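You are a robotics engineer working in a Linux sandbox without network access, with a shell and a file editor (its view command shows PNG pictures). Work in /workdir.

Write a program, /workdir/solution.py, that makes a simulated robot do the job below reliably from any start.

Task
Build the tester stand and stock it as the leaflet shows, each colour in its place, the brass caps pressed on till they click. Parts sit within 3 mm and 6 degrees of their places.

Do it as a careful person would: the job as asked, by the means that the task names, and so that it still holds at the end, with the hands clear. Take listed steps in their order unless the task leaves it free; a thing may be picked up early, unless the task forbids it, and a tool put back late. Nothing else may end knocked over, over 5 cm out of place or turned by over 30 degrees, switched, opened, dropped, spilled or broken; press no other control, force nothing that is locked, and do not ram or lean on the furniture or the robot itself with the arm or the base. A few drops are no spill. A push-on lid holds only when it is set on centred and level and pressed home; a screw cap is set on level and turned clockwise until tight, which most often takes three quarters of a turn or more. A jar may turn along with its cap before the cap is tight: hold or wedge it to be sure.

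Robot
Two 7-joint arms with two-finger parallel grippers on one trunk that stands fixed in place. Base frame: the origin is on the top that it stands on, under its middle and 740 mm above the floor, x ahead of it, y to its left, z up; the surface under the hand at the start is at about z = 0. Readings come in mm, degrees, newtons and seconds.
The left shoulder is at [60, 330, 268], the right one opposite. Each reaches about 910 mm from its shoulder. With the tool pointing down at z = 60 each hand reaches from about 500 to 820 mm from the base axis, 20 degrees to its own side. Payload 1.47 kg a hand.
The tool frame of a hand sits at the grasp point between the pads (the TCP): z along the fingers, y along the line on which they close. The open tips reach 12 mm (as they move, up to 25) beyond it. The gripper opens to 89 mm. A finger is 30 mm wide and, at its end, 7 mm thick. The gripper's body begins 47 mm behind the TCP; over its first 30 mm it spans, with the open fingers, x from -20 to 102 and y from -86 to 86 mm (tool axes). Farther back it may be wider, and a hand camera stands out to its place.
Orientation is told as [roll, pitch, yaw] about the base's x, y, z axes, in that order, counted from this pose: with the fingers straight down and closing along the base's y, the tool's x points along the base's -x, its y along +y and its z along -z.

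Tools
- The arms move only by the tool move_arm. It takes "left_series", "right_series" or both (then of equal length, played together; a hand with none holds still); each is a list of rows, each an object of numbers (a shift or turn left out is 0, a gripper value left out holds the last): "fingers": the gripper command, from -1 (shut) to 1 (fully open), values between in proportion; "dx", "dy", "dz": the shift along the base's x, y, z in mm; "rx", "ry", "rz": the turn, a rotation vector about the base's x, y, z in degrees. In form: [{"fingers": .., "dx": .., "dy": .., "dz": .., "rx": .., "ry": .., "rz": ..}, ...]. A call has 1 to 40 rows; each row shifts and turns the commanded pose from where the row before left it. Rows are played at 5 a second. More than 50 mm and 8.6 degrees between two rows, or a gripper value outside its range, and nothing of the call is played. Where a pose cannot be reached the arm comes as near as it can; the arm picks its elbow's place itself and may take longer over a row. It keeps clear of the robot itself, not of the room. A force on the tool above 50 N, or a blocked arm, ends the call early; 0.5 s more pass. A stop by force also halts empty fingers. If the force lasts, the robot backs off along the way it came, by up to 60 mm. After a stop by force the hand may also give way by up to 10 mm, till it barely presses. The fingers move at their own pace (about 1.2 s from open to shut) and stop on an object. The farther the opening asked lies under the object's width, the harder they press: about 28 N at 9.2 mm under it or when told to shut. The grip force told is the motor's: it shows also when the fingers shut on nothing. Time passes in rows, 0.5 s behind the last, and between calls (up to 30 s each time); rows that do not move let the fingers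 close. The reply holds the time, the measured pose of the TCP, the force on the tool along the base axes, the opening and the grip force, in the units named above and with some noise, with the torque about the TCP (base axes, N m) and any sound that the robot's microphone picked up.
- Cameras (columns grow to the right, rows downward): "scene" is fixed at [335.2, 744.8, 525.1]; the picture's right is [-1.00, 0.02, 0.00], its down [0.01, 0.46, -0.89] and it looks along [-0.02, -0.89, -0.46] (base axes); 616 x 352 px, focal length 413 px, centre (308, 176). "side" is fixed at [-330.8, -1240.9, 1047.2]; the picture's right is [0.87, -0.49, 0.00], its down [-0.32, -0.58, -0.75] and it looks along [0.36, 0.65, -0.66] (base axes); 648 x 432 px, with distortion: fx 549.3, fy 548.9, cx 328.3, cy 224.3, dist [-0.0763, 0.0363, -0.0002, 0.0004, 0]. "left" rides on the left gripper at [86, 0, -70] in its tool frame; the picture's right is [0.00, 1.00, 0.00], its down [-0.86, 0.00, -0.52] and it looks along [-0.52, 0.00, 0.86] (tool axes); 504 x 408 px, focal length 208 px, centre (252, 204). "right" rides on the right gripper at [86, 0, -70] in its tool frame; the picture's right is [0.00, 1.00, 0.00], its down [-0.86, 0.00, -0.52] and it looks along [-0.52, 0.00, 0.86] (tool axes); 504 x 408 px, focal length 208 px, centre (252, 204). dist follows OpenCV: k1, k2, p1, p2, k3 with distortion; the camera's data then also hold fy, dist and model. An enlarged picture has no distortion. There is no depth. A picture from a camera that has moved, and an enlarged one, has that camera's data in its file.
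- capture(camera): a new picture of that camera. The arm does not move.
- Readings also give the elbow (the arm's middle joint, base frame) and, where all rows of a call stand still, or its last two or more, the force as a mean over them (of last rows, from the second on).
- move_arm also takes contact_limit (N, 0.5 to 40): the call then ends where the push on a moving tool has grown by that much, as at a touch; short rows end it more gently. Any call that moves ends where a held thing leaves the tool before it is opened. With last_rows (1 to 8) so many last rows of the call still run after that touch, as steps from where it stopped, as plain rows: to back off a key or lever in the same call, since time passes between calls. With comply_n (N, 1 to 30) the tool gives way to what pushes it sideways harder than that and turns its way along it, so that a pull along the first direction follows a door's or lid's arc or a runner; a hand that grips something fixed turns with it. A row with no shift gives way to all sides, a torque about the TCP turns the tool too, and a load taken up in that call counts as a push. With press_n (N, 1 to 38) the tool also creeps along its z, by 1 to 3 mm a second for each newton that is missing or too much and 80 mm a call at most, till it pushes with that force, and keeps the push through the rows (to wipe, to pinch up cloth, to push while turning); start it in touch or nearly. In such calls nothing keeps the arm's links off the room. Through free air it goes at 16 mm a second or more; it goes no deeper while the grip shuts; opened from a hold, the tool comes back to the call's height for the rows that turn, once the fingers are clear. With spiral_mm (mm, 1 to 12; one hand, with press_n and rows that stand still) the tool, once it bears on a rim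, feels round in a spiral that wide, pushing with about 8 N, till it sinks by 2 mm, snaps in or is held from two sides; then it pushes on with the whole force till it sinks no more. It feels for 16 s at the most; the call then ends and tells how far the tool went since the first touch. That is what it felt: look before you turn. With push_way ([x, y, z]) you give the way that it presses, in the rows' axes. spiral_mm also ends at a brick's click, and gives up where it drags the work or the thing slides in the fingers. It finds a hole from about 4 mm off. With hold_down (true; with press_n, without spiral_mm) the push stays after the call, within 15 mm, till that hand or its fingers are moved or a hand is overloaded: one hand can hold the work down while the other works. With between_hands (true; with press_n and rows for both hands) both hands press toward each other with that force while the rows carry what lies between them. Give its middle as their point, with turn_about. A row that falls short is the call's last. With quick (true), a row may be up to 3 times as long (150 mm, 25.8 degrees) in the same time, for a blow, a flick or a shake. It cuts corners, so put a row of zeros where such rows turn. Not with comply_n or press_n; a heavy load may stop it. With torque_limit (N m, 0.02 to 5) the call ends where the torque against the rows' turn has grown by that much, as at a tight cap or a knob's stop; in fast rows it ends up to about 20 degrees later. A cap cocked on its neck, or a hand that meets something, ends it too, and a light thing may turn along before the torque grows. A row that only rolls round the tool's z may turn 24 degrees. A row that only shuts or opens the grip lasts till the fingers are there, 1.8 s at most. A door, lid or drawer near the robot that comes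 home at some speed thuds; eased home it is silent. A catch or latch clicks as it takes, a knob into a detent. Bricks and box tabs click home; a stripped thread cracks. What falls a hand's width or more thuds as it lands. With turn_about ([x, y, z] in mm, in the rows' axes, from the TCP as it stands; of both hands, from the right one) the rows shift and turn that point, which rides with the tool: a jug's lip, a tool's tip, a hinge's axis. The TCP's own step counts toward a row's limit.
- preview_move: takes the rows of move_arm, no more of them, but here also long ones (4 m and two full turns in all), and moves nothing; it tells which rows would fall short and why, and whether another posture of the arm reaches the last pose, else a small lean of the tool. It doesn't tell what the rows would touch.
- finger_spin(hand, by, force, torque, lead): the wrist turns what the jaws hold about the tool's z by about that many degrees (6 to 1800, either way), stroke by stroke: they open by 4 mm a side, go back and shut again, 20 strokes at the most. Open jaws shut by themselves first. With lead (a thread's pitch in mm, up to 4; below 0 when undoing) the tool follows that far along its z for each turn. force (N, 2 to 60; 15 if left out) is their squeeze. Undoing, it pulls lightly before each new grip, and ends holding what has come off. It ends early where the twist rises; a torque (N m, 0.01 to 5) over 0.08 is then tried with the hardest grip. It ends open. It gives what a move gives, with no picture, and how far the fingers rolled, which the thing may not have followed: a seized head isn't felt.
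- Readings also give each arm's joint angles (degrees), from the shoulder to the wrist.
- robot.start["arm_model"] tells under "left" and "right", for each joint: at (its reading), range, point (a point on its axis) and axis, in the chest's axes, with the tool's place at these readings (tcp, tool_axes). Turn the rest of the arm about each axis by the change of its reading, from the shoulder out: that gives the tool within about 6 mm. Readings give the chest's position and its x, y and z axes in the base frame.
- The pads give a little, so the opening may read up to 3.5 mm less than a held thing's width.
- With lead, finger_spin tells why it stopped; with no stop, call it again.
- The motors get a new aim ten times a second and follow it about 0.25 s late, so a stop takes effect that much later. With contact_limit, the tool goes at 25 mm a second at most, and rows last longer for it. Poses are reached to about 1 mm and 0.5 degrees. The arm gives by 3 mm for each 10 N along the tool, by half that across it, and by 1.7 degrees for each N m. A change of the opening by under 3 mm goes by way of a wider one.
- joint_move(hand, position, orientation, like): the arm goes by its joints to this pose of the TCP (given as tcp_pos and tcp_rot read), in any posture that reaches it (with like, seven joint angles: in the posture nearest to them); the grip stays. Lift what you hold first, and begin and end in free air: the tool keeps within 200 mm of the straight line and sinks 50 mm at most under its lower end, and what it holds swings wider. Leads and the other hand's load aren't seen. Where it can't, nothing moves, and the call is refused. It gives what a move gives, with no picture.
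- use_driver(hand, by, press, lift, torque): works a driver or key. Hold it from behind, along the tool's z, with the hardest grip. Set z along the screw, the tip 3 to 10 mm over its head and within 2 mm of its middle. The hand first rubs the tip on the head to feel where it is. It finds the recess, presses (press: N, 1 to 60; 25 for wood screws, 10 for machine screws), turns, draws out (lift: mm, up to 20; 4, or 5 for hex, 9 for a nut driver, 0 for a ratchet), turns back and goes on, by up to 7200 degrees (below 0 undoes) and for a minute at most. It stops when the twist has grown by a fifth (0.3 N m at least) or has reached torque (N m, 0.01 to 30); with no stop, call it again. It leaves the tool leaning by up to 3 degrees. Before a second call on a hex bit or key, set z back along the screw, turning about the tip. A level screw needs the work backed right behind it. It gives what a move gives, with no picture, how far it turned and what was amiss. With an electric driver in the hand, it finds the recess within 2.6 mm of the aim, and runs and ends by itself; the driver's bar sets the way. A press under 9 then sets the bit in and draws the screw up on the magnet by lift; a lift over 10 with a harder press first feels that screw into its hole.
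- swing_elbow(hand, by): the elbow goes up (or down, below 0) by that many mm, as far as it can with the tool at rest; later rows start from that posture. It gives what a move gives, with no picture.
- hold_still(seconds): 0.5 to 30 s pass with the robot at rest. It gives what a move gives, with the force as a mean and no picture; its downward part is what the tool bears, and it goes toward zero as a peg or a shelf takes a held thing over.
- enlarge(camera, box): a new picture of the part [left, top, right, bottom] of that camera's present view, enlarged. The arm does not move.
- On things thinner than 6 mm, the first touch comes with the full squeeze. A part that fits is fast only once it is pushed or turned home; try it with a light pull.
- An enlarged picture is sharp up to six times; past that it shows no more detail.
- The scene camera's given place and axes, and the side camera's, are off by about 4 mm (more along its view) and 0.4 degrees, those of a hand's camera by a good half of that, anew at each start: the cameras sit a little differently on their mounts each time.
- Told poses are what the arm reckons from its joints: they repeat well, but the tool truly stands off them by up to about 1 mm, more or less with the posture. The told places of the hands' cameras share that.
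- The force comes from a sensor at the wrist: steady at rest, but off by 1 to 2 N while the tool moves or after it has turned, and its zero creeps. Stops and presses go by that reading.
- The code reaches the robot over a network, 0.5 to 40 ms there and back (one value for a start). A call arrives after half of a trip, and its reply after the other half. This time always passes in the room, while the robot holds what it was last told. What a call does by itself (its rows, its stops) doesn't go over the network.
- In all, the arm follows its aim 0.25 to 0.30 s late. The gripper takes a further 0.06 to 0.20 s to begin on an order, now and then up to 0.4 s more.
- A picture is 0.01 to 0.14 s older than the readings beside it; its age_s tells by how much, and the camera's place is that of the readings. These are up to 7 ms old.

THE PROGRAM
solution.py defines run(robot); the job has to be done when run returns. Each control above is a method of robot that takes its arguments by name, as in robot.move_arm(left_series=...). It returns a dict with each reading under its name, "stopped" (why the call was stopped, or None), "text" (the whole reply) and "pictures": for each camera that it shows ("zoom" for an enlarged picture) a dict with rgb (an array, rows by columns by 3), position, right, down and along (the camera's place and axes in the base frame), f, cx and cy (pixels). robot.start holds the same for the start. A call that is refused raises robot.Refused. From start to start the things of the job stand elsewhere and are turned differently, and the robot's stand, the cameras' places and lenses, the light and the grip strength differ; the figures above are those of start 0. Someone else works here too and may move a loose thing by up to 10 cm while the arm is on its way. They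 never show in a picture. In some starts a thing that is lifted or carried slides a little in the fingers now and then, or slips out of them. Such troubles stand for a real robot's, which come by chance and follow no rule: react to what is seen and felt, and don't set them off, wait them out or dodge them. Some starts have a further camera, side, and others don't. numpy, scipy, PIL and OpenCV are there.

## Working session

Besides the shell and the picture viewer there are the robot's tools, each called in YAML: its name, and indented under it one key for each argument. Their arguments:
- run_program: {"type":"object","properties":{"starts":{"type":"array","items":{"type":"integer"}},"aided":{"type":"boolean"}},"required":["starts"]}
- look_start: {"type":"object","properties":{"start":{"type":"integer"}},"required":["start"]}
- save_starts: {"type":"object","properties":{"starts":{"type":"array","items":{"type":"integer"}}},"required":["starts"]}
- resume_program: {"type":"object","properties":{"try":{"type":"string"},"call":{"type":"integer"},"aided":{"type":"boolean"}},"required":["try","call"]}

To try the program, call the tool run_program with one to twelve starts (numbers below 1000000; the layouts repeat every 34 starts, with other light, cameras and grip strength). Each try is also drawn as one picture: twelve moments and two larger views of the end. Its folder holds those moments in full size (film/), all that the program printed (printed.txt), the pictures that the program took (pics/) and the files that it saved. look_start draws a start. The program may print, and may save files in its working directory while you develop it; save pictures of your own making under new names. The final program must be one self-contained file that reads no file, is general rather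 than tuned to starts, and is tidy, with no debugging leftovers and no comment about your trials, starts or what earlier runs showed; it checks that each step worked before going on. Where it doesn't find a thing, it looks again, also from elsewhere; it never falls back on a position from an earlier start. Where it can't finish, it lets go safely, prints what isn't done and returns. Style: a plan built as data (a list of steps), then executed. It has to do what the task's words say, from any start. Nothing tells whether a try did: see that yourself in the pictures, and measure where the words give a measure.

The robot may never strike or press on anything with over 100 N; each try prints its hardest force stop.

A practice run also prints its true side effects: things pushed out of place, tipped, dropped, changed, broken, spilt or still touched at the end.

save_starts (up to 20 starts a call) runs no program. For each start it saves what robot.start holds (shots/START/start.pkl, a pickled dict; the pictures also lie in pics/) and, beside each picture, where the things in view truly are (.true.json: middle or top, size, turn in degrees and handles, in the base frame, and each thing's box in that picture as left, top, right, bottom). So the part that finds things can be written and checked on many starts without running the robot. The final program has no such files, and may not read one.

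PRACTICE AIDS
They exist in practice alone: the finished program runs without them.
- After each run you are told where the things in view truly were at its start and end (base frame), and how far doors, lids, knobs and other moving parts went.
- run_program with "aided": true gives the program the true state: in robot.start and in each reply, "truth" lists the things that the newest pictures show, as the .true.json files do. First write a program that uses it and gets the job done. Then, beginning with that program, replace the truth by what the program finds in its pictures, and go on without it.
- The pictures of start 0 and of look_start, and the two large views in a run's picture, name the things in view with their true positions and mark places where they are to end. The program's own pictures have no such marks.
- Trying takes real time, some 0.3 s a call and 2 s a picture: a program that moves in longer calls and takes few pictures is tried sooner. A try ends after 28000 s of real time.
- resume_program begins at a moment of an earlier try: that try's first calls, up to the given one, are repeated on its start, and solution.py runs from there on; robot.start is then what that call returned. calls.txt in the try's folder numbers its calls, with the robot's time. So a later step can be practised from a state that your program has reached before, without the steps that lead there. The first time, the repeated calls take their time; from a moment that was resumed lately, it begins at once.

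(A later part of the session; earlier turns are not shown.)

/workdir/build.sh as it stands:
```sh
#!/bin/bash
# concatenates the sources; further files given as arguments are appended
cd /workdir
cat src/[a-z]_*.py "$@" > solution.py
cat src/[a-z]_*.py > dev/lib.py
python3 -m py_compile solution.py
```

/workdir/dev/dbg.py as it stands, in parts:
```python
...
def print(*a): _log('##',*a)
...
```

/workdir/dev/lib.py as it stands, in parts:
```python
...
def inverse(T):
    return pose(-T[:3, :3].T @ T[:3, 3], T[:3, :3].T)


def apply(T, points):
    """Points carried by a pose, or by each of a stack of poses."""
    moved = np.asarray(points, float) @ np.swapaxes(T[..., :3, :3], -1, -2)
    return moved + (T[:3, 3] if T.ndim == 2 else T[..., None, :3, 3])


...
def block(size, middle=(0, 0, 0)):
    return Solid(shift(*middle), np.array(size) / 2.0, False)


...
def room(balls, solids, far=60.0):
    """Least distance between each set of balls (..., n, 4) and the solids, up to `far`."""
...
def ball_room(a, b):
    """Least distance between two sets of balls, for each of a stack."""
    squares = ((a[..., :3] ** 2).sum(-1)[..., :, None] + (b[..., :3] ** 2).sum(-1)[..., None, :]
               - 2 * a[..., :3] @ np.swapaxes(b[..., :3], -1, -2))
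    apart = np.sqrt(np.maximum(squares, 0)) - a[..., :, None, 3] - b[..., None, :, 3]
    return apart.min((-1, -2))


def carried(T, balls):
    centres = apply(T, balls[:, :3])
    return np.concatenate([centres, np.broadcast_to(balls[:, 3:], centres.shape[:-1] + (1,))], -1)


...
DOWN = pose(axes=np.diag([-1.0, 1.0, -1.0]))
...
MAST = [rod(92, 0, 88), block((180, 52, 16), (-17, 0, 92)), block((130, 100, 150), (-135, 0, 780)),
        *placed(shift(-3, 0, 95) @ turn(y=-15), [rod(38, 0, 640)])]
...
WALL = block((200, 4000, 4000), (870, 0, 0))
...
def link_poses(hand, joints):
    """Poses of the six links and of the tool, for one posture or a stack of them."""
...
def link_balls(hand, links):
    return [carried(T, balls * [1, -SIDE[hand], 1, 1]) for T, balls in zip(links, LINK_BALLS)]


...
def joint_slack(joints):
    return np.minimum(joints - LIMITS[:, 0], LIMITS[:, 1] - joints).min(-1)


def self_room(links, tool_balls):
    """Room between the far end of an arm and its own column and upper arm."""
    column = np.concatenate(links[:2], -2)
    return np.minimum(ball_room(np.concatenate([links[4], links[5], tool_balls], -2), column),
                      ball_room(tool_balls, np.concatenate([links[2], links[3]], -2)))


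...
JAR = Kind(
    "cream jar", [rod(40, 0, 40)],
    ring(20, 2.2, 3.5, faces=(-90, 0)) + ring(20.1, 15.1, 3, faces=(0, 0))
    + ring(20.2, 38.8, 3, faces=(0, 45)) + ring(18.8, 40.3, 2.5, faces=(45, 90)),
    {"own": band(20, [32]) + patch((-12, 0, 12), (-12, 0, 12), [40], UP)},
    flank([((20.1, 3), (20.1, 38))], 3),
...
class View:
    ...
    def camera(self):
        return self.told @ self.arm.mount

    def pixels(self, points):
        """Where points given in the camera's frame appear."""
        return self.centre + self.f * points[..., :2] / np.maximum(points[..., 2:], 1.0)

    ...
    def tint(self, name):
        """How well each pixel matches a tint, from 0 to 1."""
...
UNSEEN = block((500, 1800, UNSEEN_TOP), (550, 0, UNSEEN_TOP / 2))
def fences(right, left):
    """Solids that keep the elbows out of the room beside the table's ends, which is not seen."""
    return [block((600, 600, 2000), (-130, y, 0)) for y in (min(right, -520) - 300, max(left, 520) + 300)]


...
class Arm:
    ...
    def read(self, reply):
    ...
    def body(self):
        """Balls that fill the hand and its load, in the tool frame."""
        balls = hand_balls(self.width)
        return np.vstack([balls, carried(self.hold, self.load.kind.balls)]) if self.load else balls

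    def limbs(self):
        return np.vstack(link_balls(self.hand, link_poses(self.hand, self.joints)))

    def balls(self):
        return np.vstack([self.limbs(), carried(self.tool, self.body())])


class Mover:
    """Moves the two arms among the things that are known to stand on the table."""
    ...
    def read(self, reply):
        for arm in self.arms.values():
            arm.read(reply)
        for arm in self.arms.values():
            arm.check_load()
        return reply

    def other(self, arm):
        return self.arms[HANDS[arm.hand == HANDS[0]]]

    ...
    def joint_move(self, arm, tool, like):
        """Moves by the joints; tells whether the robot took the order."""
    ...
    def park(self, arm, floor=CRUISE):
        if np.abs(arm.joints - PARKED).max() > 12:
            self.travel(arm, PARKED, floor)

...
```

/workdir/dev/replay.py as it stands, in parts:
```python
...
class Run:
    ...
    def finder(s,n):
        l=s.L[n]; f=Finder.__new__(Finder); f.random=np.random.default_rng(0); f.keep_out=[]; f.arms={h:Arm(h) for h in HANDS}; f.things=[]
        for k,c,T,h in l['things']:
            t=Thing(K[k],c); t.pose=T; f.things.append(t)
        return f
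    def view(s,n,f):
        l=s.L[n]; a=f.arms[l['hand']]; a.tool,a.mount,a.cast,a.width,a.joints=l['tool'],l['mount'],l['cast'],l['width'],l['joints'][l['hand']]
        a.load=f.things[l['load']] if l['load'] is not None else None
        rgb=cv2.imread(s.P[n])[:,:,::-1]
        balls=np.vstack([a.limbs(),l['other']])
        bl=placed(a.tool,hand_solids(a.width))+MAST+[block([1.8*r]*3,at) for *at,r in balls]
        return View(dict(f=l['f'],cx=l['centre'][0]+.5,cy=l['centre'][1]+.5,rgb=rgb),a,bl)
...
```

```bash
cd /workdir && awk '$1>=71 && $1<=92' runs/020_start2/log.txt | grep -v " n0 " | cut -c1-190; cat dev/t5.py dev/vis.py | head -80; ls shots
```

```text
  71  142   swing r [-30, -10, 0, 66, 0, 80, 0] [ 464. -562.  704.] dq 0
  72  144   swing l [31, 22, 20, 43, -15, 89, -1] [532. -57. 554.] dq 0
  73  146   swing l [60, 53, 28, 61, -22, 57, -6] [ 241. -386.  145.] dq 1
  74  146   fit purple name plate [74] 35/6 n5 LOOSE [-0.9  0.6 -0.  -0.   0.  -0.9] BAD
  74  146   fit purple name plate [74] 34/5 n5 STANDING [-0.1 -0.2 -0.  -0.  -0.  -0.5] BAD
  74  146   fit pink name plate [74] 64/54 n59 LOOSE [-0.9  0.1  0.4  0.3  1.4  0.7] 
  74  146   fit pink name plate [74] 64/54 n59 STANDING [ 0.4  0.2  0.   0.   0.  -0.1] 
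  74  146   fit green name plate [74] 70/67 n65 LOOSE [-0.4 -0.2 -0.4  2.2  1.2  1.8] 
  74  146   fit green name plate [74] 70/61 n66 STANDING [-0.3  0.4 -0.  -0.   0.  -2. ] 
  74  146   fit yellow name plate [74] 71/86 n60 LOOSE [-0.5  0.2  0.2  0.2 -0.4 -0.2] 
  74  146   fit yellow name plate [74] 71/86 n60 STANDING [-0.   0.   0.  -0.  -0.  -0.1] 
  74  146   fit header sign [74] 79/83 n150 LOOSE [-0.6 -0.   0.9  0.2  1.6  0. ] 
  74  146   fit header sign [74] 78/83 n150 STANDING [ 0.1 -0.   0.   0.   0.  -0. ] 
  75  146   fit cheek [75] 46/81 n103 LOOSE [ 0.4  1.3 -0.2  0.2 -0.3  0. ] 
  75  146   fit cheek [75] 46/82 n103 STANDING [-0.1  0.   0.   0.  -0.   0. ] 
  75  146   fit cheek [75] 46/81 n103 LOOSE [ 0.1  0.   0.2  0.1 -0.2 -0. ] 
  75  146   fit cheek [75] 46/82 n103 STANDING [-0.1 -0.   0.   0.  -0.   0. ] 
  76  150   play l 2 [  0.3   1.3 -58.5   0.   -0.    0.1] w66.0 F [-0.1  0.3 -0.1] err [ 0.7 -0.5  0.2 -0.   0.  -0. ] moved [  0.2   1.  -58.5] 
  77  150   fit cheek [77] 59/85 n105 LOOSE [-0.1 -1.   0.5  0.  -0.1 -0.1] 
  77  150   fit cheek [77] 59/85 n105 STANDING [-0.   0.1  0.2 -0.  -0.   0. ] 
  77  150   fit cheek [75, 77] 48/91 n210 LOOSE [ 0.1  0.5 -0.9 -0.6 -0.1  0.1] 
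  77  150   fit cheek [75, 77] 48/91 n209 STANDING [-0.   0.1 -0.2 -0.  -0.   0. ] 
  78  153   play l 8 [ -0.1  -0.3 -22.2  -0.1   0.   -0. ] w66.0 F [-0.1 -0.4  0.1] err [-0.7 -0.   1.  -0.1  0.  -0.1] moved [ -1.5   0.2 -21.4] 
  79  155   play l 1 [0. 0. 0. 0. 0. 0.] w50.1 F [ 0.  -0.1  0.2] err [-0.5  0.3 -0.1  0.   0.  -0.1] moved [ 0.2  0.3 -1.1] 
  80  157   play l 8 [  0.   0. 120.   0.   0.   0.] w50.1 F [-0.1  0.1 -0.1] err [ 0.2 -0.  -0.2  0.   0.1 -0. ] moved [  0.7  -0.3 119.9] 
  81  159    TEXT heard: thud
  81  159 ## cheek at +132 mm: the cheek slipped out of the fingers
  82  160   play l 1 [0. 0. 0. 0. 0. 0.] w12.0 F [0.3 0.3 0. ] err [ 1.2 -0.7  0.9 -0.1 -0.1  0.2] moved [ 1.2 -0.7  0.9] 
  83  160   fit base [83] 72/75 n80 FLAT [ 0.4  0.1  0.3  0.  -0.  -0. ] 
  83  160   fit rack [83] 78/92 n139 FLAT [-0.1 -0.5  0.3 -0.1  0.  -0. ] 
  83  160   fit board [83] 68/74 n16 FLAT [-0.4 -0.7 -0.   0.  -0.   0.5] 
  83  160   fit shelf [83] 81/67 n54 LOOSE [-0.4 -1.5  0.6 -0.6  0.5 -0.2] 
  83  160   fit shelf [83] 80/67 n54 STANDING [ 0.4 -0.4  0.  -0.   0.   0.1] 
  83  160   fit purple serum bottle [83] 64/2 n13 LOOSE [-1.2 -1.3 -0.6 -0.1  0.7 -0. ] BAD
  83  160   fit purple serum bottle [83] 64/2 n13 STANDING [-0.5 -1.2 -0.  -0.   0.  -0. ] BAD
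  83  160   fit green serum bottle [83] 60/51 n35 LOOSE [ 0.   0.5 -0.4  0.8 -2.5 -0.1] 
  83  160   fit green serum bottle [83] 56/59 n35 STANDING [ 0.9 -0.6 -0.   0.  -0.  -0. ] 
  83  160   fit pink cream jar [83] 62/92 n115 LOOSE [-0.2  0.5 -0.3 -0.7  0.4  0. ] 
  83  160   fit pink cream jar [83] 62/92 n114 STANDING [ 0.2 -0.2 -0.  -0.   0.   0. ] 
  83  160   fit yellow cream jar [83] 48/47 n42 LOOSE [ 0.3  0.1 -0.3  1.6 -1.1  0.2] 
  83  160   fit yellow cream jar [83] 47/43 n41 STANDING [-0.1 -0.3 -0.   0.  -0.   0. ] 
  83  160   fit purple name plate [83] 56/64 n57 LOOSE [ 0.5 -0.3  0.2 -0.  -0.1 -0.2] 
  83  160   fit purple name plate [83] 57/64 n57 STANDING [ 0.1 -0.   0.  -0.  -0.  -0. ] 
  83  160   fit pink name plate [83] 83/80 n45 LOOSE [-0.   0.1  0.4 -0.1 -0.   1. ] 
  83  160   fit pink name plate [83] 83/80 n45 STANDING [ 0.  0.  0. -0. -0.  0.] 
  83  160   fit green name plate [83] 55/80 n59 LOOSE [ 0.4 -0.  -0.2  0.8 -1.3 -0.2] 
  83  160   fit green name plate [83] 53/70 n61 STANDING [-0.6 -0.  -0.   0.  -0.  -0.2] 
  83  160   fit yellow name plate [83] 74/90 n52 LOOSE [-0.1  0.   0.9  1.  -0.2  0.3] 
  83  160   fit yellow name plate [83] 73/90 n52 STANDING [ 0.2 -0.3  0.   0.  -0.  -0.2] 
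  83  160   fit forked post [83] 71/61 n103 LOOSE [ 1.4 -0.3 -1.6  0.7  2.8 -2.1] 
  83  160   fit forked post [83] 68/61 n102 STANDING [-5.2  1.4 -0.1  0.   0.  -0.6] 
  83  160   fit forked post [83] 73/67 n37 LOOSE [ 2.7  0.2  0.  -0.1 -0.8  0.2] 
  83  160   fit forked post [83] 74/67 n36 STANDING [ 2.  -0.1 -0.  -0.  -0.   0.2] 
  83  160   fit header sign [83] 83/92 n184 LOOSE [ 0.2 -0.8  0.2 -0.9  0.3 -0.1] 
  83  160   fit header sign [83] 82/93 n185 STANDING [ 0.  -0.1 -0.1 -0.   0.   0.1] 
  83  160   fit cheek [83] 18/81 n109  [-0.3  2.1 -0.2 -0.5  0.6 -0.6] BAD
  83  160   fit cheek [83] 11/81 n123  [ 0.9 -1.   0.2  0.4  0.1 -1.2] BAD
  83  160   fit cheek [83] 12/78 n79  [ 0.2  3.5  0.6 -0.5  0.5 -1. ] BAD
  83  160   search cheek ('76/85 n132', array([ 153.6, -379.6,    7.4]), 93) 
  83  160   fit cheek [83] 75/85 n132 LOOSE [ 0.2  0.1  0.7  0.2 -0.2 -0. ] 
  83  160   fit cheek [83] 44/82 n100  [ 0.5  0.4  0.1 -0.4  0.4 -0. ] 
  84  164   swing l [9, -5, 22, 56, -9, 80, -24] [485. 106. 736.] dq 8
  85  166   swing l [-28, -10, -1, 65, -1, 80, 0] [464. 561. 704.] dq 2
  86  170   swing r [-12, -75, 1, 152, 1, 103, -56] [ 182. -352.  298.] dq 1
  88  172   swing r [-33, -80, 0, 174, 0, 86, 12] [ 182. -408.  178.] dq 0
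  90  175   swing r [-29, -10, -1, 65, 0, 80, 0] [ 463. -562.  705.] dq 1
  90  175   fit base [87, 89] 45/51 n7 FLAT [-1.2  2.3  0.1 -0.   0.   0.7] 
  90  175   fit rack [87, 89] 76/87 n118 FLAT [ 0.4  0.6 -0.5  0.  -0.  -0. ] 
  90  175   fit cheek [87, 89] 72/92 n290 LOOSE [ 0.4  0.3 -1.4  0.3 -1.5  0.4] 
  90  175   fit cheek [87, 89] 36/85 n242  [-0.2 -0.1 -0.2  0.1  0.  -0.2] 
  90  175   fit shelf [87, 89] 76/2 n28 LOOSE [ 0.3  0.7 -0.1 -0.5 -0.3 -0.1] BAD
  90  175   fit shelf [87, 89] 75/2 n28 STANDING [ 0.   1.1 -0.  -0.  -0.   0.1] BAD
  90  175   fit purple name plate [87, 89] 50/0 n35 LOOSE [-3.9 -4.7 -2.3 -3.4  1.7  0.1] BAD
  90  175   fit purple name plate [87, 89] 49/0 n33 STANDING [-1.3  1.9 -0.  -0.  -0.   0.9] BAD
  90  175   fit pink name plate [87, 89] 79/75 n108 LOOSE [-0.3  0.7  0.3 -0.6  2.1 -0. ] 
  90  175   fit pink name plate [87, 89] 79/82 n108 STANDING [ 0.6  0.2  0.  -0.   0.  -0.2] 
  90  175   fit yellow name plate [87, 89] 81/92 n109 LOOSE [ 0.3  0.8 -0.4 -0.4 -0.7 -0.3] 
  90  175   fit yellow name plate [87, 89] 80/92 n109 STANDING [-0.2 -0.  -0.1 -0.  -0.   0.1] 
  90  175   fit header sign [87, 89] 79/85 n121 LOOSE [ 0.3  1.3  0.4 -0.2  0.1  0.1] 
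  90  175   fit header sign [87, 89] 79/85 n121 STANDING [ 0.   0.1  0.3 -0.   0.   0. ] 
  90  175 CHOOSE cheek None
  90  175 ## cheek at +132 mm: no way to take it
  91  179   swing l [-27, -7, 2, 60, -5, 84, 1] [478. 539. 701.] dq 1
  92  183   swing l [39, 23, -101, 99, 11, 115, 157] [279. 580. 341.] dq 3
from vis import *
from mock import Mock
np.set_printoptions(suppress=True,precision=0,linewidth=160)
K={k.name:k for k in (LEAFLET,BASE,RACK,BOARD,CHEEK,POST,SIGN,PLATE,SHELF,BOTTLE,JAR,CAP)}
def world(s):
    o=[]
    for n,c,T in pickle.load(open(f'/workdir/dev/world{s}.pkl','rb')):
        t=Thing(K[n],c); t.pose=T; o.append(t)
    return o
SEATS=[(CHEEK,None,shift(x,26,10)@turn(z=90)) for x in(-132,132)]+[(SHELF,None,shift(0,26,70))]+[(k,c,shift(x,y,z)) for k,y,z in((BOTTLE,26,75),(JAR,-32,10),(PLATE,-72,14)) for x,c in zip(COLUMNS,COLOURS)]+[(POST,None,shift(x,70,4)) for x in(-110,110)]+[(SIGN,None,shift(0,70,160))]+[(CAP,None,shift(x,70,216)) for x in(-110,110)]
if __name__=='__main__':
  for s in map(int,sys.argv[1:]):
    p=Planner(Mock(s)); p.things=world(s); base=p.things[1]; o=[]; t0=time.process_time()
    for k,c,S in SEATS:
        th=[t for t in p.things if t.kind is k and t.colour==c and not t.holder][0]
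        if th.pose is None: continue
        ch=p.choose(th,base.pose@S)
        nm=(c or '')[:2]+k.name.split()[-1][:3]
        if ch: o.append('%s %s%.1f t%d'%(nm,ch.arm.hand[0],ch.cost,round(np.degrees(np.arctan2(ch.grasp.hold[0,2],-ch.grasp.hold[2,2])))))
        else: o.append('!!'+nm)
        th.pose=base.pose@S; th.holder=base
    print(s,'%.0fs'%(time.process_time()-t0),', '.join(o))
import sys,pickle,json,glob,time; sys.path[:0]=['/workdir/dev','/workdir']
from lib import *
from mont import mont
KN={'tester stand base':BASE,'shelf cheek':CHEEK,'forked post':POST,'bottle shelf':SHELF,'header sign':SIGN,'serum tester':BOTTLE,'cream tester':JAR,'name plate':PLATE}
def truth_things(lst):
    out=[]
    for t in lst:
        n=t['name']; col=None
        if n.split()[0] in COLOURS: col,n=n.split(' ',1)
        if n not in KN: continue
        th=Thing(KN[n],col); th.tilt=t['tilt']; th.pose=shift(*t['centre'])@turn(z=t['yaw'])@pose(-th.kind.middle); out.append(th)
    return out
def truth(s):
    T={}
    for f in glob.glob(f'/workdir/shots/{s%34}/pics/*.true.json'):
        for t in json.load(open(f))['things']: T[(t['name'],tuple(t['centre']))]=t
    return truth_things(T.values())
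def blinds_of(hand,joints,tool,width):
    b=placed(tool,hand_solids(width))+MAST
    for h in HANDS:
        for x in np.vstack(link_balls(h,link_poses(h,joints[h]))): b.append(block([1.8*x[3]]*3,x[:3]))
    return b
def survey(path):
    d=pickle.load(open(path,'rb')); arms={h:Arm(h) for h in HANDS}; V=[]
    for v in d['views']:
        a=arms[v['hand']]; a.tool=v['tool']; V.append(View(v['pic'],a,blinds_of(v['hand'],v['joints'],v['tool'],v['width'])))
    for a in arms.values(): a.cast=colour_cast([v.rgb for v in V if v.arm is a])
    return V
def draw(view,things,scale=1,gain=1.3,crop=None,colour=(0,0,255)):
    im=cv2.resize(np.clip(view.rgb[:,:,::-1]*gain,0,255).astype(np.uint8),None,fx=scale,fy=scale,interpolation=cv2.INTER_CUBIC); c=None
    for th in things:
        if th.pose is None: continue
        f=Sight(view).matches(th.kind,th.pose,2)
        if f is None: continue
        uv=(view.pixels(apply(inverse(view.camera()),f.points))+0.5)*scale; c=uv.mean(0)
        for u,v in uv.astype(int): im[v:v+(2 if scale>2 else 1),u:u+(2 if scale>2 else 1)]=colour
    if crop and c is not None:
        im=cv2.copyMakeBorder(im,crop,crop,crop,crop,0); u,v=c.astype(int); im=im[v:v+2*crop,u:u+2*crop]
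    return im
0
1
10
11
12
13
14
15
16
17
18
19
2
3
4
5
6
7
8
9
```

```bash
cd /workdir && awk '$1>=327 && $1<=392' runs/020_start13/log.txt | grep -E "yellow cream|##|CHOOSE|swing|play" | cut -c1-190; echo;  awk '$1>=476 && $1<=484' runs/020_start2/log.txt | grep -v " n0 " | cut -c1-170 | head -30
```

```text
 327  542 ## SEEN green cream jar at +31 mm [ 31.3 -32.1  10. ]
 327  542 CHOOSE yellow cream jar ('left', '1.6', 'w40', 'tilt -15')
 328  544   swing l [67, -2, 0, 103, -13, 68, -58] [ 301. -127.  342.] dq 7
 329  547   swing l [71, 9, 5, 117, 9, 66, 34] [ 137. -108.  157.] dq 3
 331  547   fit yellow cream jar [331] 87/14 n126 LOOSE [-0.4  0.3  0.   0.1 -0.1  0. ] BAD
 331  547   fit yellow cream jar [331] 87/14 n126 STANDING [ 0. -0. -0.  0. -0. -0.] BAD
 331  547 ## yellow cream jar at +93 mm: the yellow cream jar is not where it was
 332  548   play l 1 [0. 0. 0. 0. 0. 0.] w56.0 F [ 1.6 -4.1 -2.4] err [ 0.1 -0.5  0.4  0.1  0.  -0.1] moved [ 0.3 -0.1  0.3] 
 333  548   fit yellow cream jar [333] 73/12 n126 LOOSE [ 0.1  0.2  0.7  0.1 -0.   0. ] BAD
 333  548   fit yellow cream jar [333] 72/12 n126 STANDING [-0.2  0.2  0.1  0.   0.   0. ] BAD
 333  548 CHOOSE yellow cream jar ('left', '1.6', 'w40', 'tilt -15')
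 334  550   swing l [71, 9, 5, 117, 9, 66, 34] [ 137. -108.  157.] dq 3
 335  550   fit yellow cream jar [335] 87/14 n126 LOOSE [-0.1  0.3  0.2  0.1 -0.2 -0. ] BAD
 335  550   fit yellow cream jar [335] 87/14 n126 STANDING [-0.  0.  0.  0. -0. -0.] BAD
 335  550 ## yellow cream jar at +93 mm: the yellow cream jar is not where it was
 336  551   play l 1 [0. 0. 0. 0. 0. 0.] w64.0 F [ 1.6 -3.8 -2.4] err [ 0.1 -0.5  0.3  0.1  0.  -0.1] moved [ 0.   0.  -0.1] 
 337  551   fit yellow cream jar [337] 73/12 n126 LOOSE [ 0.   0.3  0.3  0.1 -0.   0. ] BAD
 337  551   fit yellow cream jar [337] 72/12 n126 STANDING [-0.1  0.   0.   0.   0.   0. ] BAD
 338  554   swing l [-18, -41, 13, 119, 33, 115, -44] [263. 196. 431.] dq 3
 339  557   swing l [-113, -32, 48, 114, 48, 108, -125] [388. 501. 366.] dq 7
 341  559   swing l [-37, -28, 11, 121, 34, 98, -112] [383. 325. 384.] dq 4
 342  560   swing l [-37, -29, 5, 126, 31, 94, -112] [371. 370. 355.] dq 1
 344  564   swing l [-12, -72, 0, 151, -22, 79, 47] [255. 459. 363.] dq 1
 346  567   swing l [2, -4, 54, 94, -10, 116, 152] [277.  71. 383.] dq 1
 348  571   swing l [-31, -10, 0, 65, 0, 80, 0] [463. 563. 705.] dq 1
 349  575   swing r [-68, 17, 48, 80, -5, 118, -165] [ 414. -521.  349.] dq 4
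 351  577   swing r [1, -66, 0, 150, 31, 90, -77] [ 243. -200.  345.] dq 2
 353  580   swing r [-23, -45, 2, 138, -5, 56, 12] [ 397. -475.  395.] dq 0
 355  584   swing r [44, 2, 8, 93, -8, 115, 164] [307. -72. 355.] dq 7
 356  584 CHOOSE yellow cream jar ('left', '1.9', 'w40', 'tilt -15')
 357  594   swing r [-27, -10, -2, 65, -1, 80, 0] [ 462. -563.  705.] dq 3
 358  595   swing l [21, -20, -2, 92, 15, 91, 22] [414. 148. 538.] dq 1
 359  597   swing l [79, 9, -3, 118, 11, 65, 32] [ 137. -107.  147.] dq 3
 360  597   fit yellow cream jar [360] 87/14 n126 LOOSE [-0.5 -0.1  0.   0.1 -0.1  0. ] BAD
 360  597   fit yellow cream jar [360] 87/14 n126 STANDING [-0.1  0.   0.1  0.  -0.  -0. ] BAD
 360  597 ## yellow cream jar at +93 mm: the yellow cream jar is not where it was
 361  598   play l 1 [0. 0. 0. 0. 0. 0.] w72.0 F [ 1.4 -3.6 -2.5] err [ 0.3  0.1  0.2 -0.1  0.1 -0. ] moved [0.5 0.1 0.1] 
 362  598   fit yellow cream jar [362] 73/13 n125 LOOSE [-0.2 -0.   0.3  0.2  0.   0. ] BAD
 362  598   fit yellow cream jar [362] 72/13 n126 STANDING [-0.1  0.1  0.1  0.   0.   0. ] BAD
 363  602   swing l [-18, -42, 16, 116, 29, 122, -63] [224. 192. 435.] dq 2
 364  605   swing l [-120, -28, 52, 105, 31, 124, -164] [311. 492. 384.] dq 1
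 366  608   swing l [-27, -32, 0, 133, 31, 78, -91] [406. 374. 344.] dq 3
 368  612   swing l [0, -40, 2, 136, -28, 70, 67] [400. 412. 369.] dq 1
 370  614   swing l [-12, -9, 38, 97, -3, 120, 164] [330. 201. 394.] dq 3
 372  618   swing l [-28, -10, -2, 64, -1, 80, 0] [463. 563. 705.] dq 2
 373  621   swing r [-88, -7, 22, 108, 29, 95, -124] [ 328. -622.  338.] dq 6
 375  624   swing r [-3, -38, 2, 128, 25, 111, -128] [ 249. -224.  378.] dq 1
 377  628   swing r [-8, -47, 3, 141, -26, 70, 63] [ 360. -448.  365.] dq 1
 379  631   swing r [44, -5, 28, 95, -19, 112, 136] [245. -26. 394.] dq 2
 380  631 CHOOSE yellow cream jar ('left', '1.9', 'w40', 'tilt -15')
 381  640   swing r [-16, -13, 2, 81, -5, 104, 26] [ 429. -437.  534.] dq 1
 382  641   swing r [-30, -10, 0, 64, 0, 81, 0] [ 463. -563.  705.] dq 1
 383  644   swing l [10, -19, 11, 85, 26, 80, 4] [419.  70. 622.] dq 1
 384  647   swing l [78, 10, -3, 118, 11, 65, 32] [ 138. -106.  148.] dq 4
 385  647   fit yellow cream jar [385] 87/15 n125 LOOSE [-0.5  0.1 -0.3  0.1 -0.1  0. ] 
 385  647   fit yellow cream jar [385] 87/15 n126 STANDING [ 0. -0. -0.  0. -0. -0.] 
 385  647   fit yellow cream jar [385] 87/15 n125 LOOSE [-0.   0.  -0.   0.1 -0.1 -0. ] 
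 385  647   fit yellow cream jar [385] 87/15 n126 STANDING [ 0. -0. -0.  0. -0. -0.] 
 386  650   play l 3 [ -0.5   0.  -78.3   0.   -0.   -0. ] w56.0 F [-0.1  0.2  0.2] err [ 0.6 -0.4  0.5  0.2  0.1  0.1] moved [ -0.3  -0.5 -78.4] 
 387  650   fit yellow cream jar [387] 83/30 n107 LOOSE [-0.2 -0.3 -0.   0.  -0.2  0. ] 
 387  650   fit yellow cream jar [387] 83/30 n107 STANDING [-0. -0. -0.  0. -0.  0.] 
 387  650   fit yellow cream jar [385, 387] 85/24 n233 LOOSE [ 0.1  0.2 -0.  -0.  -0.1 -0. ] 
 387  650   fit yellow cream jar [385, 387] 85/24 n233 STANDING [-0. -0. -0. -0. -0. -0.] 
 388  653   play l 8 [ -0.1  -0.1 -22.   -0.   -0.    0. ] w56.0 F [ 0.3 -0.5  0.5] err [ 0.4 -0.3 -0.1  0.2  0.1  0.1] moved [ -0.3  -0.1 -22.6] 
 389  654   play l 1 [0. 0. 0. 0. 0. 0.] w40.0 F [ 0.5 -0.3  0.8] err [ 0.5 -0.3 -0.   0.2  0.1  0.1] moved [0.1 0.  0.1] 
 390  657   play l 8 [  0.   0. 130.   0.   0.   0.] w40.0 F [ 0.2 -0.4 -0.9] err [-0.8  0.1 -1.1  0.2  0.1  0.1] moved [ -1.3   0.4 128.9] 
 391  660   swing l [59, 19, -2, 81, 7, 91, -28] [ 321. -124.  288.] dq 1
 392  662   swing l [73, 12, 2, 106, -14, 52, -127] [ 243. -210.  226.] dq 3

 476  874   fit base [475, 476] 83/84 n282 FLAT [ 0.2  0.1  0.2  0.  -0.   0.1] 
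 476  874   fit forked post [475, 476] 87/82 n236 LOOSE [-1.  -0.1  1.9 -0.  -1.1  0.1] 
 476  874   fit forked post [475, 476] 82/81 n229 SEATED [-2.  -0.1  0.7 -0.  -0.3  0.1] 
 476  874 ## SEEN forked post at +110 mm [111.5  70.1   4.7]
 476  874 CHOOSE header sign ('right', '0.1', 'w4', 'tilt 0')
 477  875   swing r [7, -43, -1, 144, 0, 79, 8] [ 324. -301.  280.] dq 0
 478  877   swing r [-19, -19, -1, 149, 0, 50, -20] [ 381. -450.  155.] dq 0
 479  877   fit shelf [479] 87/92 n244 LOOSE [-0.3  0.2  0.4  0.2 -0.  -0.1] 
 479  877   fit shelf [479] 87/92 n244 STANDING [-0.1 -0.1  0.1  0.   0.   0. ] 
 480  877   fit header sign [480] 88/83 n137 LOOSE [-0.3  0.4  1.  -0.1 -0.2 -0. ] 
 480  877   fit header sign [480] 88/83 n137 STANDING [-0.2  0.1  0.1 -0.   0.   0. ] 
 480  877   fit header sign [480] 88/83 n137 LOOSE [ 0.2 -0.   0.9  0.  -0.3 -0. ] 
 480  877   fit header sign [480] 88/83 n137 STANDING [-0.2  0.   0.1  0.   0.   0. ] 
 481  881   play r 3 [ -0.5   0.5 -77.6   0.1  -0.   -0. ] w20.0 F [ 0.   0.  -0.3] err [ 0.   0.2  0.3 -0.   0.2  0.2] moved [ -0.4   0.7 -77.3] 
 482  881   fit header sign [482] 83/66 n88 LOOSE [ 0.2 -1.2  0.7 -1.6 -0.6  0. ] 
 482  881   fit header sign [482] 83/70 n89 STANDING [-0.1  0.7  0.1  0.  -0.   0. ] 
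 482  881   fit header sign [480, 482] 83/88 n250 LOOSE [-9.2  0.8  0.7  1.2 -3.1 -0. ] 
 482  881   fit header sign [480, 482] 79/83 n220 STANDING [-1.1 -0.5  0.1  0.  -0.  -0. ] 
 482  881 ## header sign at +0 mm: the header sign has moved
 483  882   play r 1 [0. 0. 0. 0. 0. 0.] w27.9 F [ 0.   0.  -0.2] err [ 0.   0.2  0.2 -0.   0.1  0.2] moved [ 0.   0.  -0.1] 
 484  884   play r 6 [ 0.  0. 80.  0.  0.  0.] w27.9 F [-0.3 -0.4 -0.2] err [-0.3  0.4  0.4 -0.   0.1  0.2] moved [-0.3  0.2 80.2] 
```

```bash
cd /workdir/dev && python3 replay.py 020_start13 330 331 333 387 && python3 - <<'E'
import sys; sys.path[:0]=['/workdir/dev']
from replay import *
R=Run('020_start13'); f=R.finder(333); v=R.view(331,f); v.tint('yellow'); h,s,val=v.maps['hsv']
th=[t for t in f.things if t.kind is JAR and t.colour=='yellow'][0]
for p in ((0,0,40),(10,0,40),(-10,5,40)):
    u,w=v.pixels(apply(inverse(v.camera())@th.pose,np.array(p,float))).astype(int); print(v.rgb[w,u],h[w,u],s[w,u],val[w,u])
print(v.arm.cast)
E
```

```text
[165 146 113] 39.369022 0.32360718 165.29561
[158 138  99] 40.46744 0.37666184 158.62938
[163 145 113] 39.566708 0.3091609 163.17934
[1. 1. 1.]
```

View /workdir/m.png

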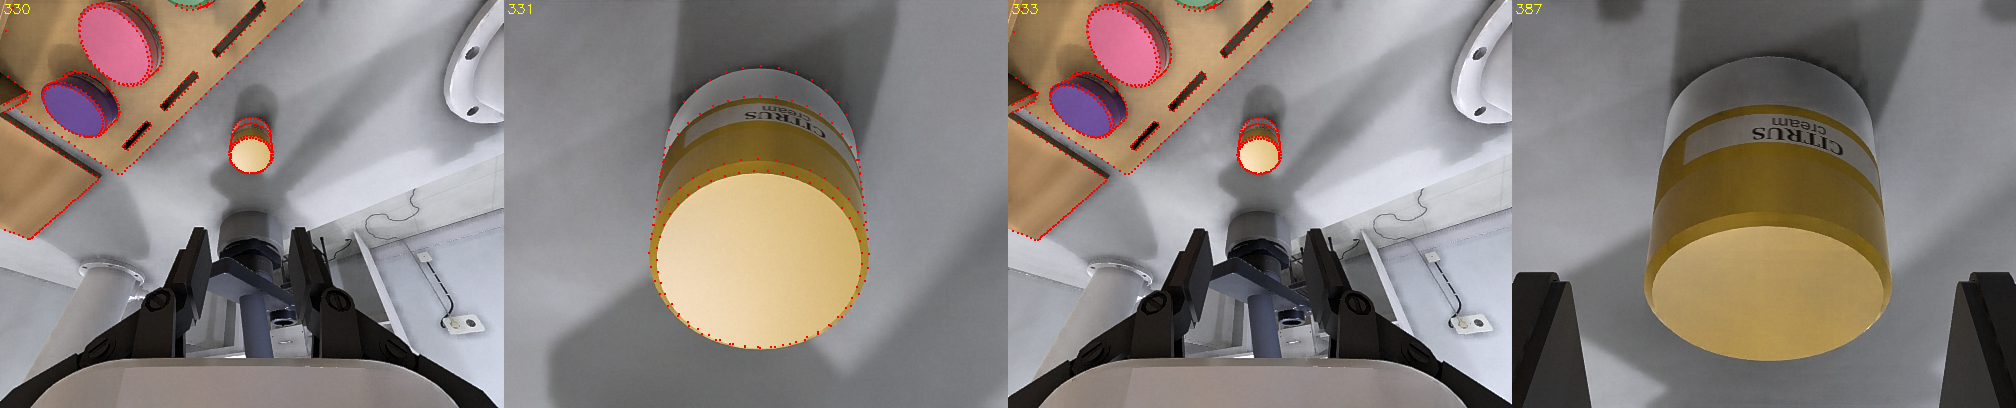

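```bash
cd /workdir && cat > dev/exp3.py <<'E'

def run(robot):
    import pickle,time
    m=Mover(robot); m.keep_out=[UNSEEN]+fences(-700,600); rng=np.random.default_rng(int(abs(robot.start['right_tcp_pos'][0])*10))
    out=[]; t0=time.time()
    for a in m.arms.values(): m.park(a,275)
    def rooms(arm,J):
        links=link_poses(arm.hand,J); limbs=link_balls(arm.hand,links); tool=carried(links[-1],arm.body()); mov=np.concatenate(limbs[1:],-2); al=np.concatenate([mov,tool],-2)
        return np.stack([room(al,m.keep_out+[WALL,block((4000,4000,300))]),room(al,MAST,200.),self_room(limbs,tool),ball_room(al,m.other(arm).balls())],-1)
    for hand in ('right','left'):
        arm=m.arms[hand]
        for it in range(75):
            kind=1+(it//5)%3 ; want=rng.uniform(5,60)
            J=arm.joints+rng.normal(size=(1500,7))*rng.uniform(3,35,(1500,1)); J=J[joint_slack(J)>4]
            J=J[link_poses(hand,J)[-1][:,2,2]<0.1]
            r=rooms(arm,J); ok=(r[:,0]>25)&(r[:,1:].min(1)>4); J,r=J[ok],r[ok]
            for k in np.argsort(np.abs(r[:,kind]-want)+np.abs(J-arm.joints).max(1)/20)[:20]:
                path=np.linspace(arm.joints,J[k],20); pr=rooms(arm,path)
                if pr[:,0].min()>15 and pr[:,1:].min()>0: break
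            else: continue
            T=link_poses(hand,J[k])[-1]; att=Rotation.from_matrix((T@DOWN)[:3,:3]).as_euler('xyz',degrees=True); q0=arm.joints
            try: rep=m.read(robot.joint_move(hand=hand,position=T[:3,3].tolist(),orientation=att.tolist(),like=J[k].tolist())); msg=rep['stopped'] or ''
            except robot.Refused as e: msg='REF '+str(e)
            out.append(dict(hand=hand,q0=q0,q1=J[k],q=arm.joints,msg=msg,rooms=pr,other=m.other(arm).joints))
            if time.time()-t0>400: break
        try: m.park(arm,275)
        except Setback: pass
    pickle.dump(out,open('out.pkl','wb')); print(len(out),time.time()-t0)
E
./build.sh dev/exp3.py
```

```text
(no output)
```

run_program:
  starts: [14,2]
  aided: true

```text
start 14: the program ran to its end; ended at 194 s after 156 calls; force stops 0; side effects: none; picture: runs/021_start14/film.png
truly, at the start (base frame, mm): tester stand base middle [265.0, -124.0, 13.0], turned -92.0 degrees; shelf cheek middle [240.0, -395.0, 49.0], turned -90.0 degrees; forked post middle [460.0, -395.0, 120.0], turned -90.0 degrees; shelf cheek middle [325.0, -395.0, 49.0], turned -90.0 degrees; forked post middle [460.0, -340.0, 120.0], turned -90.0 degrees; bottle shelf middle [406.0, -556.0, 17.0], turned 172.0 degrees; header sign middle [345.0, -450.0, 35.0], turned 0.0 degrees; purple serum tester middle [362.0, 354.0, 48.0], turned -124.0 degrees; purple cream tester middle [412.0, 175.0, 29.0], turned -117.0 degrees; purple name plate middle [335.0, -337.0, 26.0], turned -90.0 degrees; pink serum tester middle [353.0, 252.0, 57.0], turned -122.0 degrees; pink cream tester middle [333.0, 127.0, 29.0], turned -97.0 degrees; pink name plate middle [225.0, -337.0, 26.0], turned -90.0 degrees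; green serum tester middle [119.0, 209.0, 48.0], turned -31.0 degrees; green cream tester middle [249.0, 367.0, 20.0], turned -136.0 degrees; green name plate middle [390.0, -337.0, 26.0], turned -90.0 degrees
truly, at the end (base frame, mm): tester stand base middle [265.0, -124.0, 13.0], turned -92.0 degrees; shelf cheek middle [240.0, -395.0, 49.0], turned -90.0 degrees; forked post middle [460.0, -395.0, 120.0], turned -90.0 degrees; shelf cheek middle [325.0, -395.0, 49.0], turned -90.0 degrees; forked post middle [460.0, -340.0, 120.0], turned -90.0 degrees; bottle shelf middle [406.0, -556.0, 17.0], turned 172.0 degrees; header sign middle [345.0, -450.0, 35.0], turned 0.0 degrees; purple serum tester middle [362.0, 354.0, 48.0], turned -124.0 degrees; purple cream tester middle [412.0, 175.0, 29.0], turned -117.0 degrees; purple name plate middle [335.0, -337.0, 26.0], turned -90.0 degrees; pink serum tester middle [353.0, 252.0, 57.0], turned -122.0 degrees; pink cream tester middle [333.0, 127.0, 29.0], turned -97.0 degrees; pink name plate middle [225.0, -337.0, 26.0], turned -90.0 degrees; green serum tester middle [119.0, 209.0, 48.0], turned -31.0 degrees; green cream tester middle [249.0, 367.0, 20.0], turned -136.0 degrees; green name plate middle [390.0, -337.0, 26.0], turned -90.0 degrees
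150 178.3634433746338

start 2: the program ran to its end; ended at 180 s after 155 calls; force stops 0; side effects: none; picture: runs/021_start2/film.png
truly, at the start (base frame, mm): tester stand base middle [415.0, -183.0, 13.0], turned 179.0 degrees; shelf cheek middle [240.0, -395.0, 49.0], turned -90.0 degrees; forked post middle [460.0, -395.0, 120.0], turned -90.0 degrees; shelf cheek middle [325.0, -395.0, 49.0], turned -90.0 degrees; forked post middle [460.0, -340.0, 120.0], turned -90.0 degrees; bottle shelf middle [378.0, -636.0, 10.0], turned -26.0 degrees; header sign middle [345.0, -450.0, 35.0], turned 0.0 degrees; purple serum tester middle [211.0, 158.0, 57.0], turned 77.0 degrees; purple cream tester middle [118.0, 193.0, 20.0], turned -121.0 degrees; purple name plate middle [335.0, -337.0, 26.0], turned -90.0 degrees; pink serum tester middle [234.0, 262.0, 57.0], turned 72.0 degrees; pink cream tester middle [132.0, -61.0, 20.0], turned 107.0 degrees; pink name plate middle [225.0, -337.0, 26.0], turned -90.0 degrees; green serum tester middle [191.0, 90.0, 57.0], turned -29.0 degrees; green cream tester middle [429.0, 144.0, 29.0], turned 85.0 degrees; green name plate middle [390.0, -337.0, 26.0], turned -90.0 degrees
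truly, at the end (base frame, mm): tester stand base middle [415.0, -183.0, 13.0], turned 179.0 degrees; shelf cheek middle [240.0, -395.0, 49.0], turned -90.0 degrees; forked post middle [460.0, -395.0, 120.0], turned -90.0 degrees; shelf cheek middle [325.0, -395.0, 49.0], turned -90.0 degrees; forked post middle [460.0, -340.0, 120.0], turned -90.0 degrees; bottle shelf middle [378.0, -636.0, 10.0], turned -26.0 degrees; header sign middle [345.0, -450.0, 35.0], turned 0.0 degrees; purple serum tester middle [211.0, 158.0, 57.0], turned 77.0 degrees; purple cream tester middle [118.0, 193.0, 20.0], turned -121.0 degrees; purple name plate middle [335.0, -337.0, 26.0], turned -90.0 degrees; pink serum tester middle [234.0, 262.0, 57.0], turned 72.0 degrees; pink cream tester middle [132.0, -61.0, 20.0], turned 107.0 degrees; pink name plate middle [225.0, -337.0, 26.0], turned -90.0 degrees; green serum tester middle [191.0, 90.0, 57.0], turned -29.0 degrees; green cream tester middle [429.0, 144.0, 29.0], turned 85.0 degrees; green name plate middle [390.0, -337.0, 26.0], turned -90.0 degrees
150 162.223938703537
```

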